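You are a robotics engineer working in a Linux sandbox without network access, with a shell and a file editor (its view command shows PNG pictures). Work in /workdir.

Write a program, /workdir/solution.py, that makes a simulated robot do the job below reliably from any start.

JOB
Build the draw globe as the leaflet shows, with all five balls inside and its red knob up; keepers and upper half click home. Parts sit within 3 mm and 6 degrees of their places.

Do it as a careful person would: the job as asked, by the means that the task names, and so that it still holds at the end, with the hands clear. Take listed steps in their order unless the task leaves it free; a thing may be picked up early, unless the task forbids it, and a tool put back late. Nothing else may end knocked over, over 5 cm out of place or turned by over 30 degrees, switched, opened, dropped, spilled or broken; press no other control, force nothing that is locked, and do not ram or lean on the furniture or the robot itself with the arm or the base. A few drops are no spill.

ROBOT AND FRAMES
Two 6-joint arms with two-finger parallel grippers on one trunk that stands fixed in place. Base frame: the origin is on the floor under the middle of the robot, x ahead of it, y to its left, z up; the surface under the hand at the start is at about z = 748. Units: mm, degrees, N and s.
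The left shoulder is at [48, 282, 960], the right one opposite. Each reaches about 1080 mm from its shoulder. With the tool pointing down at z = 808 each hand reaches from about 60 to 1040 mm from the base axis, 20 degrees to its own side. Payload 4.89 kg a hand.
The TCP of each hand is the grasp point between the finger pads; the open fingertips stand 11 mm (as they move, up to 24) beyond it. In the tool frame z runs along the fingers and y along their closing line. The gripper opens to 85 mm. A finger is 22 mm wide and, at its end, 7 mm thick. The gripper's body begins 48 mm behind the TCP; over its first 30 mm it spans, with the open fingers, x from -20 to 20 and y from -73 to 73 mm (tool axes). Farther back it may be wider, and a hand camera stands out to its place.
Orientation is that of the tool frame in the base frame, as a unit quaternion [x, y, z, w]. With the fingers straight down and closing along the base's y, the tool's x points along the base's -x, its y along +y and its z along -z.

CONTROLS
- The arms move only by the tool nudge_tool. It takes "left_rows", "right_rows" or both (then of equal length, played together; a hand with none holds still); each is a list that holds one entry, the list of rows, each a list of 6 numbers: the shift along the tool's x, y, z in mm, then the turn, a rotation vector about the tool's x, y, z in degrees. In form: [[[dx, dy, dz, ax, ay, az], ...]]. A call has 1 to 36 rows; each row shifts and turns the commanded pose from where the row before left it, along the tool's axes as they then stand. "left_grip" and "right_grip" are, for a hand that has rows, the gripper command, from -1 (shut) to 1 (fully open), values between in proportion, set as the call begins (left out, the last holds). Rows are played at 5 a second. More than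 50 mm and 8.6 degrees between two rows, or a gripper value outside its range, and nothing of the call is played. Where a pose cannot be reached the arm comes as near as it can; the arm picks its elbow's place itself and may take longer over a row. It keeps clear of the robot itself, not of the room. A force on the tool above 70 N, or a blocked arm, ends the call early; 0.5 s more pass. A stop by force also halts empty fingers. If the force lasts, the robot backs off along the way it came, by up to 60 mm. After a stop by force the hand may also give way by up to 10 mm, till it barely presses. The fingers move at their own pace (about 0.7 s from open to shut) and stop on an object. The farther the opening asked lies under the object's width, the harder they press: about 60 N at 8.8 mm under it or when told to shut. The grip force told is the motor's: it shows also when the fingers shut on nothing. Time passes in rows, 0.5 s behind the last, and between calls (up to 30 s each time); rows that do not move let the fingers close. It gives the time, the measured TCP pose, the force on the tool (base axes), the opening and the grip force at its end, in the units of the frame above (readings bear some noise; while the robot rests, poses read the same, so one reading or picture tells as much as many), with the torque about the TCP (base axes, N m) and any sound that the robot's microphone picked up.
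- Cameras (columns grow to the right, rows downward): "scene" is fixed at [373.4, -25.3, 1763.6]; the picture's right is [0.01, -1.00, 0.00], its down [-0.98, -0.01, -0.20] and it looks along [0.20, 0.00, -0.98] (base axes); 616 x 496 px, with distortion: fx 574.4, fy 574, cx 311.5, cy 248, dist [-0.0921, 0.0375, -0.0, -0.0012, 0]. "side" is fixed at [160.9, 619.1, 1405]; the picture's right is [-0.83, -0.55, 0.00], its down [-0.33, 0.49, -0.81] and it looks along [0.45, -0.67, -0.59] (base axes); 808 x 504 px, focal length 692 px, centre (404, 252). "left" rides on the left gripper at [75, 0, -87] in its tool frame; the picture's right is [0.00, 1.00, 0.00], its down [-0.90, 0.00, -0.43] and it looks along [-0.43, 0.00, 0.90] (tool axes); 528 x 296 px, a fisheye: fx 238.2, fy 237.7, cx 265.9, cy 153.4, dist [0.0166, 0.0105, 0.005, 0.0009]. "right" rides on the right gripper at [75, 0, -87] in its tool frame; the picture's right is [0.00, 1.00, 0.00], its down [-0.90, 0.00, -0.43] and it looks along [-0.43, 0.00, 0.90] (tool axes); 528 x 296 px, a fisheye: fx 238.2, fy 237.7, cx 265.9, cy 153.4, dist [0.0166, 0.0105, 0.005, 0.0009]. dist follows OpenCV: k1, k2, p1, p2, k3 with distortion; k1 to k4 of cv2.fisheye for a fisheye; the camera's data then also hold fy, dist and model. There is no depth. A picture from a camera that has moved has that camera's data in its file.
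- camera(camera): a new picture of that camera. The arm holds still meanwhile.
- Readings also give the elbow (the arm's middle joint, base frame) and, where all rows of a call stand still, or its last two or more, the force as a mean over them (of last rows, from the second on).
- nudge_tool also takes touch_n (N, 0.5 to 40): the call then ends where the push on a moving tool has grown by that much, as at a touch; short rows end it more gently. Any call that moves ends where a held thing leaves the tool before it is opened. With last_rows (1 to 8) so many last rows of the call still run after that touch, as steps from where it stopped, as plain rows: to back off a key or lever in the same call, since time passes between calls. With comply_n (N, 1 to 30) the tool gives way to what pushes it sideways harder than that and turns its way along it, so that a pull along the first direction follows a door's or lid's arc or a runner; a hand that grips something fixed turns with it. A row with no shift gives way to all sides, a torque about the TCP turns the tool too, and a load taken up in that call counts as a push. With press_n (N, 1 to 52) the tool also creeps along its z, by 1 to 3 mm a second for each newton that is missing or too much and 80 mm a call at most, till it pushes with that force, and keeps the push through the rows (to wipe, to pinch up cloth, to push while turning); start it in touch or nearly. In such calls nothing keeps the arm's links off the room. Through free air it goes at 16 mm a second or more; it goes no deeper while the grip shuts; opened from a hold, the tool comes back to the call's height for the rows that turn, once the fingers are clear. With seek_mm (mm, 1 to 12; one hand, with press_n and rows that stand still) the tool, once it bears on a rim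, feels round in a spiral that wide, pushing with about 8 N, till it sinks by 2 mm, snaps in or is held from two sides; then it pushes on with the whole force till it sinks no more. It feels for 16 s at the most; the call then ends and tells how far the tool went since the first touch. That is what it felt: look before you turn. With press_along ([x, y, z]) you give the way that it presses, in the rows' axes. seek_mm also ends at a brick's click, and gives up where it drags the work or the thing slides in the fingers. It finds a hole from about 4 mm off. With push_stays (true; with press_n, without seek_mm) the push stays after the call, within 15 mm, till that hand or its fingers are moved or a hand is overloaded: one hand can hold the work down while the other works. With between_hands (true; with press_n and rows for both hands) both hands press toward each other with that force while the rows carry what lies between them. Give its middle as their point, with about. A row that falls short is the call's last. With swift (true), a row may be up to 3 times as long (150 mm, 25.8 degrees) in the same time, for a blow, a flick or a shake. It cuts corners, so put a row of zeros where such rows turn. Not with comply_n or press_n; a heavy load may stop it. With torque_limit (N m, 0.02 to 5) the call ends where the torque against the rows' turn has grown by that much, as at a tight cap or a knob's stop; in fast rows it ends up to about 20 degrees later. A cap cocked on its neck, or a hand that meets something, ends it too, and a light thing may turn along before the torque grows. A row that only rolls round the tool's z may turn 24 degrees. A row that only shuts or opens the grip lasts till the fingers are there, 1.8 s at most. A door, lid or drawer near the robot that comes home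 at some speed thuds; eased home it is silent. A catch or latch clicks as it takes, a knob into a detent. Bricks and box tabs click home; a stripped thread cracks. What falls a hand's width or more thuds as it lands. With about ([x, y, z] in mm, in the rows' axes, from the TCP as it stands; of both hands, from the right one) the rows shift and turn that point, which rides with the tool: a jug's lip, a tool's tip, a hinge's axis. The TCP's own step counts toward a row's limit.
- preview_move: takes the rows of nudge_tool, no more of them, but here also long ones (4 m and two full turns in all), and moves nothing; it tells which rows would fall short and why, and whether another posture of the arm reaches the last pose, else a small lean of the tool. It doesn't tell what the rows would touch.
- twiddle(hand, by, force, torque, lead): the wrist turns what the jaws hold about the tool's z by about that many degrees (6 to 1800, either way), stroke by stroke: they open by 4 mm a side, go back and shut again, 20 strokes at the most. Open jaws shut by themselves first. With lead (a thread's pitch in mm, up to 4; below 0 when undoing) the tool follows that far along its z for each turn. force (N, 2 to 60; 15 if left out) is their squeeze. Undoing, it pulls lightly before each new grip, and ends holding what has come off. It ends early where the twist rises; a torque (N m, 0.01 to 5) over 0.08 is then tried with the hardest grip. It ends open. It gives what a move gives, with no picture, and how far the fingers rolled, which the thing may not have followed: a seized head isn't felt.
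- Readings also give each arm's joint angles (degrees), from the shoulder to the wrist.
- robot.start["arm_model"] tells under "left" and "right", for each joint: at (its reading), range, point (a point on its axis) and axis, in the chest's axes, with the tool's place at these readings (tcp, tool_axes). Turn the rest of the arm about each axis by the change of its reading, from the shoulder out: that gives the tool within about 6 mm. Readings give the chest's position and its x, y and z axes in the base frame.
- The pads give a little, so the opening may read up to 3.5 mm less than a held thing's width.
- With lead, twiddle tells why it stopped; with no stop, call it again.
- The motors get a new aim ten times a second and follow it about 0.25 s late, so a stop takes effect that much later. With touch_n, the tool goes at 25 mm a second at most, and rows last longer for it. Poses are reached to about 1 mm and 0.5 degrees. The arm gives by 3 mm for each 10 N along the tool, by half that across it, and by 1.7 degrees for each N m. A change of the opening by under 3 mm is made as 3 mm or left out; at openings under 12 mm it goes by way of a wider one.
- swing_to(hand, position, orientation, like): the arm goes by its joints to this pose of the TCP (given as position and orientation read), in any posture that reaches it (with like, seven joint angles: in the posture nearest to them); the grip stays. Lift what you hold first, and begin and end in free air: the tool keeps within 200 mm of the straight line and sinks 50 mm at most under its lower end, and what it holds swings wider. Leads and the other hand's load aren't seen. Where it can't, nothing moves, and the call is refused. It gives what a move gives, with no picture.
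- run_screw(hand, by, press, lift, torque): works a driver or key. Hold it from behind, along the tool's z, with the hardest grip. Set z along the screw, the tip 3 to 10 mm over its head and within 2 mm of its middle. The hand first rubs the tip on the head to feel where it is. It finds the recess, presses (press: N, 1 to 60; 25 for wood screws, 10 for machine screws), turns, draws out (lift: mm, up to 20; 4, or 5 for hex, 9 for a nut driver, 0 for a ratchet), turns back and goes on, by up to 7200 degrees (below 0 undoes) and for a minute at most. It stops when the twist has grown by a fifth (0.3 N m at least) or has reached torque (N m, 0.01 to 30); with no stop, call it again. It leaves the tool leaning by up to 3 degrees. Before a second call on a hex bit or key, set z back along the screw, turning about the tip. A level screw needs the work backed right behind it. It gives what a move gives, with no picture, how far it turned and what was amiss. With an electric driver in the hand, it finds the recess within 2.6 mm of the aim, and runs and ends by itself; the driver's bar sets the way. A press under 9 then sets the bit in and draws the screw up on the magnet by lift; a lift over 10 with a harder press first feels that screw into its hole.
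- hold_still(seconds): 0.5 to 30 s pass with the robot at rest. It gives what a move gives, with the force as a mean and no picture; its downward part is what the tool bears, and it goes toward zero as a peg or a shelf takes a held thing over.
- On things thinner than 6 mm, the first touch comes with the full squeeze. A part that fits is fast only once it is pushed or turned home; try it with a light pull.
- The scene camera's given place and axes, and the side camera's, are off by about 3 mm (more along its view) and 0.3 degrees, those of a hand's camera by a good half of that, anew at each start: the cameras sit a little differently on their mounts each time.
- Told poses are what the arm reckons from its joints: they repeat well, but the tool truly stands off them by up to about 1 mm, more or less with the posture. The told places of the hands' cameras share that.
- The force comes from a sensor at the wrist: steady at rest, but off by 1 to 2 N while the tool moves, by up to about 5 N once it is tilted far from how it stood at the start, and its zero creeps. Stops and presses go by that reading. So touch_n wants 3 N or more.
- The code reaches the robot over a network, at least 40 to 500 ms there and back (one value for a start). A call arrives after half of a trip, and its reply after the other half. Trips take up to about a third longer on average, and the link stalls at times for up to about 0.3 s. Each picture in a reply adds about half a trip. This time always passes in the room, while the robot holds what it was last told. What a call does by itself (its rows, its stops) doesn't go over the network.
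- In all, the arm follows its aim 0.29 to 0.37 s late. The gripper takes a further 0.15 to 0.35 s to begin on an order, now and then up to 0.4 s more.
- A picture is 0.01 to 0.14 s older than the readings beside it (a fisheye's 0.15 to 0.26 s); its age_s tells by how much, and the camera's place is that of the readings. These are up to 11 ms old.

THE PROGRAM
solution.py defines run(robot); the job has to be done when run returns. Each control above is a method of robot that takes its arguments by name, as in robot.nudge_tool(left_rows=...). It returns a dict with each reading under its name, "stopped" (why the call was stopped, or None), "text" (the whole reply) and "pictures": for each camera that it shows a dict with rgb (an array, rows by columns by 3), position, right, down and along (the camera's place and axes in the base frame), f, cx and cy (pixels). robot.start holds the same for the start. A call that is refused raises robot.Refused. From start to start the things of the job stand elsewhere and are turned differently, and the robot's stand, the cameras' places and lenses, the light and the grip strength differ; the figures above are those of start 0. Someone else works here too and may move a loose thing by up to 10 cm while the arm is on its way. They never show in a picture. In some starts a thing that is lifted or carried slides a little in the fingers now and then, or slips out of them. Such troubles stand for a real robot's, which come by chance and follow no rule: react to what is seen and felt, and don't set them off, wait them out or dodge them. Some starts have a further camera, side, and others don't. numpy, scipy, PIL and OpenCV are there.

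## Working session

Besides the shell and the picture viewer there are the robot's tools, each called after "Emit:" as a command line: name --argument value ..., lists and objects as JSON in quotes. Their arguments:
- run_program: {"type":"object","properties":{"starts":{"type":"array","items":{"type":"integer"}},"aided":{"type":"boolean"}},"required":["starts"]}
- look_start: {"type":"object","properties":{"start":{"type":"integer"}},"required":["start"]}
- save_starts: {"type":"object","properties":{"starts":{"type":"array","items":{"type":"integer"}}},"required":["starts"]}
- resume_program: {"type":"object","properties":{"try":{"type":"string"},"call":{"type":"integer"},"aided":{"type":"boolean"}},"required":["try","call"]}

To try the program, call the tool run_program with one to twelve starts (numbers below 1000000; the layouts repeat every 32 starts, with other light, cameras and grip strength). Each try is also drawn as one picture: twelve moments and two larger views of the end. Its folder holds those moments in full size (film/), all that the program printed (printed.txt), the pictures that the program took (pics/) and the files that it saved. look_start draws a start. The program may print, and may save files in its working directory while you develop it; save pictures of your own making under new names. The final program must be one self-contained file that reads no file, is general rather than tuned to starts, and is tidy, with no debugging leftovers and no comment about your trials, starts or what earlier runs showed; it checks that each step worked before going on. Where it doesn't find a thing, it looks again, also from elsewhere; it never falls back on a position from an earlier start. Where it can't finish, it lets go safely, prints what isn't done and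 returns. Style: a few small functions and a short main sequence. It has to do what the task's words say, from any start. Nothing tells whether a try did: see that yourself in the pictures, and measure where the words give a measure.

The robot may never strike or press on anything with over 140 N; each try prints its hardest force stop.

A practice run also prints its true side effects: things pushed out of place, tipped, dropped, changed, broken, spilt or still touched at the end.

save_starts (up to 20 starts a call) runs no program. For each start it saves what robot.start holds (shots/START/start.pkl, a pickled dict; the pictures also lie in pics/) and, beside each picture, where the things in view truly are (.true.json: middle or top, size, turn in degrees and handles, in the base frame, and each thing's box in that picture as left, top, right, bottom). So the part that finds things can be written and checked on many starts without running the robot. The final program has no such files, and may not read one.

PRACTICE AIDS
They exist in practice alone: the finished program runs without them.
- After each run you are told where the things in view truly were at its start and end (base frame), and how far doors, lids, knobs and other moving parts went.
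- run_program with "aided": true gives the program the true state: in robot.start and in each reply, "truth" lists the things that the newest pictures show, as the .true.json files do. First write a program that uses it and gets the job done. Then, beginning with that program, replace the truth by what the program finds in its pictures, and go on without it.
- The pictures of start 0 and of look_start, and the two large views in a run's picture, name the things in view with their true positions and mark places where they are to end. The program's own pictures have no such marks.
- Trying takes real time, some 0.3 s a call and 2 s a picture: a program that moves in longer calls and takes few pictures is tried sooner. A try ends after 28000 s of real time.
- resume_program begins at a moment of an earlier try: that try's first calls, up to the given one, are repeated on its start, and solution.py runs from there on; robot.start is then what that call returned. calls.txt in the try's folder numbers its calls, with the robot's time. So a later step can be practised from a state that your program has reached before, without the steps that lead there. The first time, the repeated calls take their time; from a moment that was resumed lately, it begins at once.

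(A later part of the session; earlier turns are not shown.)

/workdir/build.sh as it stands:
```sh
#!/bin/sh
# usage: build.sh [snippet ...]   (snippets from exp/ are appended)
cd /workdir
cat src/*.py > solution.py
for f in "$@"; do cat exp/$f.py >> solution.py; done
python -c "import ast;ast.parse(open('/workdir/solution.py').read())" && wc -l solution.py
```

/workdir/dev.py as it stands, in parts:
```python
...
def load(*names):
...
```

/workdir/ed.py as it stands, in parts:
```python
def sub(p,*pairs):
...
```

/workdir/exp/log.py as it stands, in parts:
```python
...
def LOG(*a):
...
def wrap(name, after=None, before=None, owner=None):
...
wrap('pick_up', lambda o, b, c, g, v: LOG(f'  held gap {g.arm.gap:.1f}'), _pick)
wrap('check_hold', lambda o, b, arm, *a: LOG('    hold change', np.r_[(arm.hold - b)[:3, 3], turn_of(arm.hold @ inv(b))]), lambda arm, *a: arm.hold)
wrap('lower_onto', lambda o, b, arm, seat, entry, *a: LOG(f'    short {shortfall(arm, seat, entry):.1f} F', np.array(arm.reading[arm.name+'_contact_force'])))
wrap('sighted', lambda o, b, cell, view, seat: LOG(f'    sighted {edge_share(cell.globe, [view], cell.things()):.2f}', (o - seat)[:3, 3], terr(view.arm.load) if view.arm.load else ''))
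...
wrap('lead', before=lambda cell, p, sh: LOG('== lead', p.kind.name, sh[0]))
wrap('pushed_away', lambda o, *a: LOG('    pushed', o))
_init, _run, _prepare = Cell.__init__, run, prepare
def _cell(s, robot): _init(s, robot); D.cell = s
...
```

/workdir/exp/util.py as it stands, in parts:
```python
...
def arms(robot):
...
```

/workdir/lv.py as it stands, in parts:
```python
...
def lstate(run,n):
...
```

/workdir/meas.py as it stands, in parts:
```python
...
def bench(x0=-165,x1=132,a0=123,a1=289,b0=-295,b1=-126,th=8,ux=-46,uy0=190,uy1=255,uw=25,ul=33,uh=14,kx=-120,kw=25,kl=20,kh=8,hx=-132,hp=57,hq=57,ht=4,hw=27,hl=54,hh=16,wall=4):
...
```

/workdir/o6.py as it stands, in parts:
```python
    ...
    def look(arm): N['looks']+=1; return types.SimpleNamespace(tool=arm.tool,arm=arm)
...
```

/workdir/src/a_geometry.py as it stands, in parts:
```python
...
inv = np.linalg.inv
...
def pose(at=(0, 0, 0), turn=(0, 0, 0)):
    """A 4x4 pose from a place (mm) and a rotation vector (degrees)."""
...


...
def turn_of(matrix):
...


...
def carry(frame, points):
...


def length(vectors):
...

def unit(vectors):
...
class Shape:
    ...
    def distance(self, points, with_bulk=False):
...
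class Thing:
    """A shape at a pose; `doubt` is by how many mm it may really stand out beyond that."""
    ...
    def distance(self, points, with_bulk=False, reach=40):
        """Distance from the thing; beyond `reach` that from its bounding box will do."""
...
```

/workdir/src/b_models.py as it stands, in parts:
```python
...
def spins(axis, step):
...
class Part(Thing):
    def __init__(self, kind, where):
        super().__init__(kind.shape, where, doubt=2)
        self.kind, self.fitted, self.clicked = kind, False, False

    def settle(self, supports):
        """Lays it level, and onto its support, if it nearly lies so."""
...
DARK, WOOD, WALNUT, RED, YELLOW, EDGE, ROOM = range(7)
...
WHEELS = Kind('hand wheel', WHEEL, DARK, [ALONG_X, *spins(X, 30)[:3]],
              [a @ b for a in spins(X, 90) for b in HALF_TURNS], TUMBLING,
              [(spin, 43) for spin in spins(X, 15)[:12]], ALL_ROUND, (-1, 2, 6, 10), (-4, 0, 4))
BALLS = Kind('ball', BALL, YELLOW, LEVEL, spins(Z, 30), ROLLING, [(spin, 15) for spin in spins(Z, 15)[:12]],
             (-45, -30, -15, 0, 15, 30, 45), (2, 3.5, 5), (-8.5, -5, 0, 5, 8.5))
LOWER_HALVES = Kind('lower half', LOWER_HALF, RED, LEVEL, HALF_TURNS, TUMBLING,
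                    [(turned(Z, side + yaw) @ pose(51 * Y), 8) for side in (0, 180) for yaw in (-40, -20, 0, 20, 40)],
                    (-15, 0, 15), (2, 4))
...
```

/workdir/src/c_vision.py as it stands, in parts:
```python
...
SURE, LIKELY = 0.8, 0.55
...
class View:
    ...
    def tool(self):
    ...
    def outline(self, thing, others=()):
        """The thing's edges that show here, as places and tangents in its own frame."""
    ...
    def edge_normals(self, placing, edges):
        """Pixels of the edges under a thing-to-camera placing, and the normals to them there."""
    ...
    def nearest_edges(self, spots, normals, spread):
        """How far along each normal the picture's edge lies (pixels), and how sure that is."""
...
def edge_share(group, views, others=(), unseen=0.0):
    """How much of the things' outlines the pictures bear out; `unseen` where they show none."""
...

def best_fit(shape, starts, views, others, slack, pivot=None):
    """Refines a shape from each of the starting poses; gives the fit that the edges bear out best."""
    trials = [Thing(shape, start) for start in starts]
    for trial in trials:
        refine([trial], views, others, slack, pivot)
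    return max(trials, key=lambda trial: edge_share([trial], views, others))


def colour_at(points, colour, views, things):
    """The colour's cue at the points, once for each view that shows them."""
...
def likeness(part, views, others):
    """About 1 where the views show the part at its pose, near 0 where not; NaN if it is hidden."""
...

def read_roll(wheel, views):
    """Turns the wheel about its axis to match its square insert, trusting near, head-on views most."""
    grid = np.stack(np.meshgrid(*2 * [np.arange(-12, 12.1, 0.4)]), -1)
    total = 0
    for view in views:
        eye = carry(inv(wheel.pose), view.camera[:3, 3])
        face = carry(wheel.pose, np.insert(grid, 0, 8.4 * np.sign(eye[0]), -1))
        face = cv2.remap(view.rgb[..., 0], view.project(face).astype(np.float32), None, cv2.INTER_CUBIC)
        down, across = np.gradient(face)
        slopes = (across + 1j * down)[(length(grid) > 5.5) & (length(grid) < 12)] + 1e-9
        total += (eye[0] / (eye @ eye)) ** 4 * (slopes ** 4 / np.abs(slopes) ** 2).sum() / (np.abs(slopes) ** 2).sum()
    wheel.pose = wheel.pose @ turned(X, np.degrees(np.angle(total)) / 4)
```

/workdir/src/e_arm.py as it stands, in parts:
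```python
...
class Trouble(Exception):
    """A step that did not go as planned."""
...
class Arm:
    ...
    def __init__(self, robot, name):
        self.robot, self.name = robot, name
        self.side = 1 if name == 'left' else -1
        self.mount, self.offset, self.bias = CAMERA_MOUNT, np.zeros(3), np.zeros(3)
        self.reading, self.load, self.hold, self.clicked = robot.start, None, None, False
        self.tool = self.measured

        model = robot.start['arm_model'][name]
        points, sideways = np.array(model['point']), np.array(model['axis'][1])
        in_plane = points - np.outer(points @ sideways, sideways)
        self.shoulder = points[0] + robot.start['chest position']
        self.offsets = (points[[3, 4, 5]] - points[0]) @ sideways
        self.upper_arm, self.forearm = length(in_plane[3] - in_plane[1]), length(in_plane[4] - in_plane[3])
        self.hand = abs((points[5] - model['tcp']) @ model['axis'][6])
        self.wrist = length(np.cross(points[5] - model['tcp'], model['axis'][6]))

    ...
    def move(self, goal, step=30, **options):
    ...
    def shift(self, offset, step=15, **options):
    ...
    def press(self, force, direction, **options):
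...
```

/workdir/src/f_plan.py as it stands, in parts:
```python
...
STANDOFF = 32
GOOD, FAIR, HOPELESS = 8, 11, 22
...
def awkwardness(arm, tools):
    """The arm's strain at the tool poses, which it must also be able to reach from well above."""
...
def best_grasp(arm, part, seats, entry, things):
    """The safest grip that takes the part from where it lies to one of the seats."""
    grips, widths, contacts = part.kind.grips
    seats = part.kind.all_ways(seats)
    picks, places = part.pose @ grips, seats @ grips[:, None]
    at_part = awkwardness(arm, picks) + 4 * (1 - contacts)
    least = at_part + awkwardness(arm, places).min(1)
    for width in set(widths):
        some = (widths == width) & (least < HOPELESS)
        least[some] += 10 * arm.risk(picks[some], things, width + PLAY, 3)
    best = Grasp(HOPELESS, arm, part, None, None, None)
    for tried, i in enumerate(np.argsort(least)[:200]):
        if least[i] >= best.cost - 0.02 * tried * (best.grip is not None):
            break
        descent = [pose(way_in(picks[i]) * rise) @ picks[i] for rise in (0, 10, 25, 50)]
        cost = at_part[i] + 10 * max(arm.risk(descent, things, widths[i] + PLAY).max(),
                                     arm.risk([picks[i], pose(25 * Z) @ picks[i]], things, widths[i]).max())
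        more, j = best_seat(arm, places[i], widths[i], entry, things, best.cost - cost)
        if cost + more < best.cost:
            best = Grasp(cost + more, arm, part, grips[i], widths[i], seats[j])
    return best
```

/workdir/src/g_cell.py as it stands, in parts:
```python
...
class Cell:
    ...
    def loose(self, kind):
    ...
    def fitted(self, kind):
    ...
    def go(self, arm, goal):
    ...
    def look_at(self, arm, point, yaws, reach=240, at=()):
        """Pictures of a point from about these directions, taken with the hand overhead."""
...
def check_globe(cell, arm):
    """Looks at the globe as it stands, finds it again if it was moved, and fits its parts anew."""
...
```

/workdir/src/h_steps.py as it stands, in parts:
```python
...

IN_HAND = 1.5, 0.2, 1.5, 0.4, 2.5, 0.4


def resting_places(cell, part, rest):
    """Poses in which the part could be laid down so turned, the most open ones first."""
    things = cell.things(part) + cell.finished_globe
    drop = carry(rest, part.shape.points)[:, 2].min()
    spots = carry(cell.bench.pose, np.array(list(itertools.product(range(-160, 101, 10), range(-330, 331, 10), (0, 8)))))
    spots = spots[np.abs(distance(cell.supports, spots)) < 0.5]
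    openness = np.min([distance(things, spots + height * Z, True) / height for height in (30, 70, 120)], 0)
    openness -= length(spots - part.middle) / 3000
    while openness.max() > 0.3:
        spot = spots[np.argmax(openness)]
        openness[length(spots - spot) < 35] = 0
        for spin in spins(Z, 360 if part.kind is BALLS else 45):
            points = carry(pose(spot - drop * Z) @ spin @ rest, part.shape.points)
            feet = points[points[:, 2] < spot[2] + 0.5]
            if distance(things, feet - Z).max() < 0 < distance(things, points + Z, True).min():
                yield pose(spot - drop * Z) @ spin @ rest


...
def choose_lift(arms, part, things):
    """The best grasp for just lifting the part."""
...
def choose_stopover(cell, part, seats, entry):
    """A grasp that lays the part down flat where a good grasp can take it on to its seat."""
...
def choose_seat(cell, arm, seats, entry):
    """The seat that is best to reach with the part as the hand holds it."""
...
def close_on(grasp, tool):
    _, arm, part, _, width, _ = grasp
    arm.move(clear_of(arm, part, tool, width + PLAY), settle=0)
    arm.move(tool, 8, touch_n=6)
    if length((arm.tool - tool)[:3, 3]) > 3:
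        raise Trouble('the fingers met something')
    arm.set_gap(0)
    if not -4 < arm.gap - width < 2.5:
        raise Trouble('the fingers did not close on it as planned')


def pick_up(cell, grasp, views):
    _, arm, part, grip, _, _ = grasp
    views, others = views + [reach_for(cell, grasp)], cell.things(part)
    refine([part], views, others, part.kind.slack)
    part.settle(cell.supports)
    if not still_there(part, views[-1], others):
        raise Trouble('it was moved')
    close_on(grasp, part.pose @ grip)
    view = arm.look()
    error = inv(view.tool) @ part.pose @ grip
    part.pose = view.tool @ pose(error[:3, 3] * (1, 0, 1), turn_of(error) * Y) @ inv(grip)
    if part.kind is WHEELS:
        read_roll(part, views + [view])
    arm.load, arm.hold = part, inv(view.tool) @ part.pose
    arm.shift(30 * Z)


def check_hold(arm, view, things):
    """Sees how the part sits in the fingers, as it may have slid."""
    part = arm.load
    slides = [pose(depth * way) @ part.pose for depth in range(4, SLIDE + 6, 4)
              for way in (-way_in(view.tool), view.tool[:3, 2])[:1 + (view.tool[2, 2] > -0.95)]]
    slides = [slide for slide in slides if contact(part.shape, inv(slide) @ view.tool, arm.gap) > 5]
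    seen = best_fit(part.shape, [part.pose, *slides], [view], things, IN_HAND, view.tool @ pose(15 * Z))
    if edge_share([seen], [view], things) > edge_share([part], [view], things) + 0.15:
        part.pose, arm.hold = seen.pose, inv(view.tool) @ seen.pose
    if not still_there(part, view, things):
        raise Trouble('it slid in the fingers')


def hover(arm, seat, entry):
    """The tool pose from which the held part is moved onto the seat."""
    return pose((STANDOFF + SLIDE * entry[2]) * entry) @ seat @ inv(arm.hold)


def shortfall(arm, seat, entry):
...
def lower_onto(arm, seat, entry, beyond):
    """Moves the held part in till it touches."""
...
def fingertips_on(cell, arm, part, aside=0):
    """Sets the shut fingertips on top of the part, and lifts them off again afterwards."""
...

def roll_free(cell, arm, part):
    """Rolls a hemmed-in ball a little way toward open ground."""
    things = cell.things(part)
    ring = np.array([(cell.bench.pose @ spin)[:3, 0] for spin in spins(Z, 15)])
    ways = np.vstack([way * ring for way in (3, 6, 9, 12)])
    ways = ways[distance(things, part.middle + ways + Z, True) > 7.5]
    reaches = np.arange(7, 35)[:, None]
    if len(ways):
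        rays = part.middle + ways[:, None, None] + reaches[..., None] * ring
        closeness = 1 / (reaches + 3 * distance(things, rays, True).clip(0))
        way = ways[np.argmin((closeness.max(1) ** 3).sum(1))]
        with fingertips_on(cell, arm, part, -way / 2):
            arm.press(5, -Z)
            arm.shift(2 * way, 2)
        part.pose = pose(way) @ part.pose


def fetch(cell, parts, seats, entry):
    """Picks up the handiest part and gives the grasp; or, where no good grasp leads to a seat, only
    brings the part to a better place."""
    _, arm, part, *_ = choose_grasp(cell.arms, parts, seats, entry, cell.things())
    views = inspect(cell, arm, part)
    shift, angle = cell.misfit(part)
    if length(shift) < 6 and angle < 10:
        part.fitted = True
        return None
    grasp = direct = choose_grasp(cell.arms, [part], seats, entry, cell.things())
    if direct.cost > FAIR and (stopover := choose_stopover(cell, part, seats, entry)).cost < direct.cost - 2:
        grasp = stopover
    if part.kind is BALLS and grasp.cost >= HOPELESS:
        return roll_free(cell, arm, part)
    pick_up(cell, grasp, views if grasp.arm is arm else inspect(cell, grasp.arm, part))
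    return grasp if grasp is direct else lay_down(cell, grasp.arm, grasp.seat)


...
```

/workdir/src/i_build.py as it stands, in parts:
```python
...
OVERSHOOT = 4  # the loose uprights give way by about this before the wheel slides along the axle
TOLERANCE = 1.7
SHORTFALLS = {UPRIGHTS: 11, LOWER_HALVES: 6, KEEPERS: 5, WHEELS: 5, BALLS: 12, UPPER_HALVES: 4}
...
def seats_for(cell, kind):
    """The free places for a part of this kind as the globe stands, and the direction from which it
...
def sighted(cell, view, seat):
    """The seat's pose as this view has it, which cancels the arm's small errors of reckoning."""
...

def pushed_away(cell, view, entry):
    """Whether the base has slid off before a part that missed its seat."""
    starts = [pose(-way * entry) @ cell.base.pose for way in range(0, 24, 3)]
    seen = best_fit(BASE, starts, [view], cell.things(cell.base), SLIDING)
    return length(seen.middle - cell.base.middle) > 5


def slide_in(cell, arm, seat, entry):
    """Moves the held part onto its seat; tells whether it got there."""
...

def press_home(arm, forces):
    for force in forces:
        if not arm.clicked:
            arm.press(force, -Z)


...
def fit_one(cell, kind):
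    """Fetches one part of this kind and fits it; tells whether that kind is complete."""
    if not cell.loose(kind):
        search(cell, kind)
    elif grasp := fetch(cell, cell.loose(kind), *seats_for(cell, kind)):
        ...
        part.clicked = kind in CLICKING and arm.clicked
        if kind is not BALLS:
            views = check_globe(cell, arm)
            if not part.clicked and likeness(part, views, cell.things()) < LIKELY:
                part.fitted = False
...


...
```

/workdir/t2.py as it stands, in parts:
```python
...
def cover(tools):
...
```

```bash
cd /workdir; cp -r src src_bak5; python - <<'E'
from ed import sub
sub('src/c_vision.py','''def read_roll(wheel, views):''','''def has_slid(shape, hold, before, after):
    """Whether a held part's edges have left the pixels where an earlier view shows them."""
    edges = before.outline(Thing(shape, before.tool @ hold))
    spots, normals = before.edge_normals(inv(before.arm.mount) @ hold, edges)
    offsets, weights = before.nearest_edges(spots, normals, 1.5)
    spots, weights = spots + offsets[:, None] * normals, weights * normals[:, 1] ** 2
    shifts = np.arange(-8, 9)
    shares = np.array([after.nearest_edges(spots + (0, shift), normals, 0.8)[1] @ weights for shift in shifts])
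    return shares[np.abs(shifts) < 2].max() < max(0.27 * weights.sum(), 0.7 * shares[np.abs(shifts) > 2].max())


def read_roll(wheel, views):''')
sub('src/c_vision.py','''def best_fit(shape, starts, views, others, slack, pivot=None):''','''def best_fit(shape, starts, views, others, slack, pivot):''')
sub('src/b_models.py','''        self.kind, self.fitted, self.clicked = kind, False, False
''','''        self.kind, self.fitted, self.clicked = kind, False, False
        self.snags = []  # tool poses at which grasping it failed
''')
sub('src/e_arm.py','''        self.reading, self.load, self.hold, self.clicked = robot.start, None, None, False
''','''        self.reading, self.clicked = robot.start, False
        self.load = self.hold = self.grasp_view = None
''')
sub('src/f_plan.py','''    least = at_part + awkwardness(arm, places).min(1)
''','''    for snag in part.snags:
        at_part += 5 * (length((picks - snag)[:, :3, 3]) + 20 * length((picks - snag)[:, :3, 2]) < 8)
    least = at_part + awkwardness(arm, places).min(1)
''')
s=open('src/h_steps.py').read()
a=s.index('def check_hold'); b=s.index('def hover')
s=s[:a]+s[b:]
a=s.index('def roll_free'); b=s.index('def fetch')
s=s[:a]+'''def choose_roll(cell, arm, part):
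    """The short roll that best frees a hemmed-in ball, and what grasping it would cost then."""
    things, best = cell.things(part), (HOPELESS, None)
    for reach, spin in itertools.product((4, 7, 10, 13), spins(Z, 45)):
        way = reach * (cell.bench.pose @ spin)[:3, 0]
        if best[0] > GOOD / 2 and distance(things, part.middle + np.linspace(way / 4, way, 4) + Z, True).min() > 7.5:
            cost = choose_lift([arm], Part(BALLS, pose(way) @ part.pose), things).cost
            best = min(best, (cost, way), key=lambda choice: choice[0])
    return best


def roll(cell, arm, part, way):
    with fingertips_on(cell, arm, part, -way / 2):
        arm.press(5, -Z)
        arm.shift(2 * way, 2)
    part.pose = pose(way) @ part.pose


'''+s[b:]
open('src/h_steps.py','w').write(s)
sub('src/h_steps.py','''IN_HAND = 1.5, 0.2, 1.5, 0.4, 2.5, 0.4


''','',
'''    if part.kind is BALLS and grasp.cost >= HOPELESS:
        return roll_free(cell, arm, part)
''','''    if part.kind is BALLS and grasp.cost > FAIR:
        cost, way = choose_roll(cell, arm, part)
        if cost < grasp.cost - 3:
            return roll(cell, arm, part, way)
''',
'''    if direct.cost > FAIR and (stopover := choose_stopover(cell, part, seats, entry)).cost < direct.cost - 2:
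        grasp = stopover
''','''    if direct.cost > FAIR and part.kind is not BALLS:
        stopover = choose_stopover(cell, part, seats, entry)
        grasp = stopover if stopover.cost < direct.cost - 2 else direct
''',
'''    if length((arm.tool - tool)[:3, 3]) > 3:
        raise''','''    if length((arm.tool - tool)[:3, 3]) > 3:
        part.snags.append(tool)
        raise''',
'''    if not -4 < arm.gap - width < 2.5:
''','''    if not -4 < arm.gap - width < 2.5:
        part.snags.append(tool)
''',
'''    arm.load, arm.hold = part, inv(view.tool) @ part.pose
''','''    arm.load, arm.hold, arm.grasp_view = part, inv(view.tool) @ part.pose, view
''',
'range(-160, 101, 10)','range(-150, 101, 10)')
s=open('src/i_build.py').read()
a=s.index('def pushed_away'); b=s.index('def press_home')
s=s[:a]+'''def slide_in(arm, seat, entry):
    """Moves the held part onto its seat; tells whether it got there. A wheel that misses the axle
    pushes the base off with hardly any force, so the axle has to bear a light push down on it."""
    kind = arm.load.kind
    lower_onto(arm, seat, entry, OVERSHOOT if kind is WHEELS else 2.5)
    if shortfall(arm, seat, entry) > 3.5 and kind not in (WHEELS, BALLS):
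        arm.press(10, -entry, seek_mm=3)
    if shortfall(arm, seat, entry) > SHORTFALLS[kind]:
        return False
    if kind is not WHEELS:
        return True
    arm.shift(-min(0, shortfall(arm, seat, entry)) * entry, 2)
    level, borne = arm.tool, not arm.shift(-7 * Z, 1, touch_n=5)
    arm.move(level, 2)
    return borne


def insert(cell, arm):
    """Carries the held part to its seat, lines it up by sight and moves it in; gives that seat."""
    part = arm.load
    for attempt, sideways in enumerate((0, 0) if part.kind is WHEELS else (0, 0, 1, -1)):
        seats, entry = seats_for(cell, part.kind)
        seat = choose_seat(cell, arm, seats, entry)
        cell.go(arm, hover(arm, seat, entry))
        view = arm.look()
        if part.kind is not BALLS and has_slid(part.shape, arm.hold, arm.grasp_view, view):
            raise Trouble('it slid in the fingers')
        if attempt or edge_share(cell.globe, [view], cell.things()) > 0.3:
            aside = pose(sideways * unit(np.cross(entry, arm.tool[:3, 1])))
            if slide_in(arm, aside @ sighted(cell, view, seat), entry):
                return seat
            arm.shift(STANDOFF * entry, 8)
        check_globe(cell, arm)
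    raise Trouble('it does not go in')


def balls_seen(cell, arm):
    """About how many balls lie in the lower half, by how much of its bottom they cover."""
    lower = cell.fitted(LOWER_HALVES)[0].pose
    views = cell.look_at(arm, carry(lower, -35 * Z), [0], at=cell.globe)
    grid = np.array(list(itertools.product(range(-32, 33), range(-32, 33), [-35])))
    return sum(colour_at(carry(lower, grid[length(grid[:, :2]) < 32]), YELLOW, views, [])) / (np.pi * 7.5 ** 2)


'''+s[b:]
open('src/i_build.py','w').write(s)
sub('src/i_build.py','TOLERANCE = 1.7','TOLERANCE = 2.1',
'''        if kind is not BALLS:
            views''','''        if kind is BALLS:
            balls_seen(cell, arm)
        else:
            views''',
'likeness(part, views, cell.things()) < LIKELY:','likeness(part, views, cell.things()) < SURE:')
sub('exp/log.py','''wrap('check_hold', lambda o, b, arm, *a: LOG('    hold change', np.r_[(arm.hold - b)[:3, 3], turn_of(arm.hold @ inv(b))]), lambda arm, *a: arm.hold)
''','''wrap('balls_seen', lambda o, *a: LOG(f'    balls {o:.2f}'))
wrap('choose_roll', lambda o, *a: LOG('    roll', o))
''',"wrap('pushed_away', lambda o, *a: LOG('    pushed', o))\n","wrap('slide_in', lambda o, *a: o or LOG('    NOT IN'))\n")
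E
./build.sh; cat > p3.py <<'E'
from lv import *
import time
np.set_printoptions(precision=1,suppress=True,linewidth=200)
for n in 311,327:
    cell=lstate('019_start24',n); part=cell.loose(BALLS)[0]; B=cell.bench.pose
    t=time.time(); c,w=choose_roll(cell,cell.arms[1],part); print((inv(B)@part.pose)[:3,3],c,w@B[:3,:3],time.time()-t)
E
python p3.py; cat o6.py | head -60
```

```text
1635 solution.py
[-119.5   -1.2   11.5] 7.472975027324275 [-10.   0.   0.] 11.982943058013916
[-122.7   -0.    11.5] 6.218204518191838 [-7.  0. -0.] 10.381708145141602
"""kinematic dry run with perfect vision on cached cells (o6.py 5) or on a logged state (o6.py 017_start5:40)"""
from lv import *
import traceback
def sim(cell,tag):
    t0=time.time(); N={'rows':0,'looks':0}
    def play(arm,tools,settle=2,gap=None,**o):
        N['rows']+=len(tools)+settle; arm.reading=dict(arm.reading); arm.clicked=True
        if tools:
            ok=arm.posture(np.array(tools))[0]<0.02
            if not ok.all(): print(tag,'  unreachable rows in',[f.name for f in traceback.extract_stack()[-4:-1]])
            arm.follow(tools[-1])
        if gap is not None: arm.reading[arm.name+'_finger_gap']=gap or N.get('w',0)
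        return True
    def look(arm): N['looks']+=1; return types.SimpleNamespace(tool=arm.tool,arm=arm)
    Arm.play,Arm.look=play,look
    g.update(refine=lambda *a:None,likeness=lambda *a:1.,edge_share=lambda *a:.6,still_there=lambda *a:True,read_roll=lambda *a:None,search=lambda *a:1/0)
    def pick(cell,gr,views): N['w']=gr.width; N['g']=gr; pick_up(cell,gr,views)
    def lay(cell,arm,seat): p=arm.load; lay_down(cell,arm,seat); p.pose=seat; print(tag,'  stopover',p.kind.name)
    g.update(pick_up=pick,lay_down=lay,prepare=lambda c:None)
    def tr(s,m): print(tag,'TROUBLE',m,[f.name for f in traceback.extract_stack()[-6:-1]]); raise SystemError
    Trouble.__init__=tr
    try:
        survey(cell); build(cell); [cell.park(a) for a in cell.arms]
    except SystemError: pickle.dump([(a.tool,a.hold) for a in cell.arms],open('/tmp/fail.pkl','wb'))
    except Trouble: traceback.print_exc(limit=-4,file=sys.stdout)
    print(tag,'done',N['rows'],N['looks'],f'{time.time()-t0:.0f}s',flush=True)
for a in sys.argv[1:]:
    sim(lstate(*a.split(':')) if ':' in a else cached(int(a))[0],a)
```

```bash
cd /workdir; sed -i 's/read_roll=lambda \*a:None,/read_roll=lambda *a:None,has_slid=lambda *a:False,colour_at=lambda *a:[0],/; s/        return True$/        return o.get("touch_n")!=5 or len(tools)>10/' o6.py; ls /tmp/cell*.pkl; (timeout 500 python o6.py 3 > /tmp/o3.txt 2>&1 &) ; timeout 500 python o6.py 24; cat /tmp/o3.txt
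```

```text
/tmp/cell1.pkl
/tmp/cell14.pkl
/tmp/cell15.pkl
/tmp/cell16.pkl
/tmp/cell17.pkl
/tmp/cell21.pkl
/tmp/cell24.pkl
/tmp/cell27.pkl
/tmp/cell3.pkl
/tmp/cell5.pkl
/tmp/cell8.pkl
/tmp/cell9.pkl
24   stopover keeper
24 done 2591 115 120s
3   stopover ball
3   stopover ball
3 done 2652 117 46s
```

```bash
cd /workdir; ./build.sh log
```

```text
1718 solution.py
```

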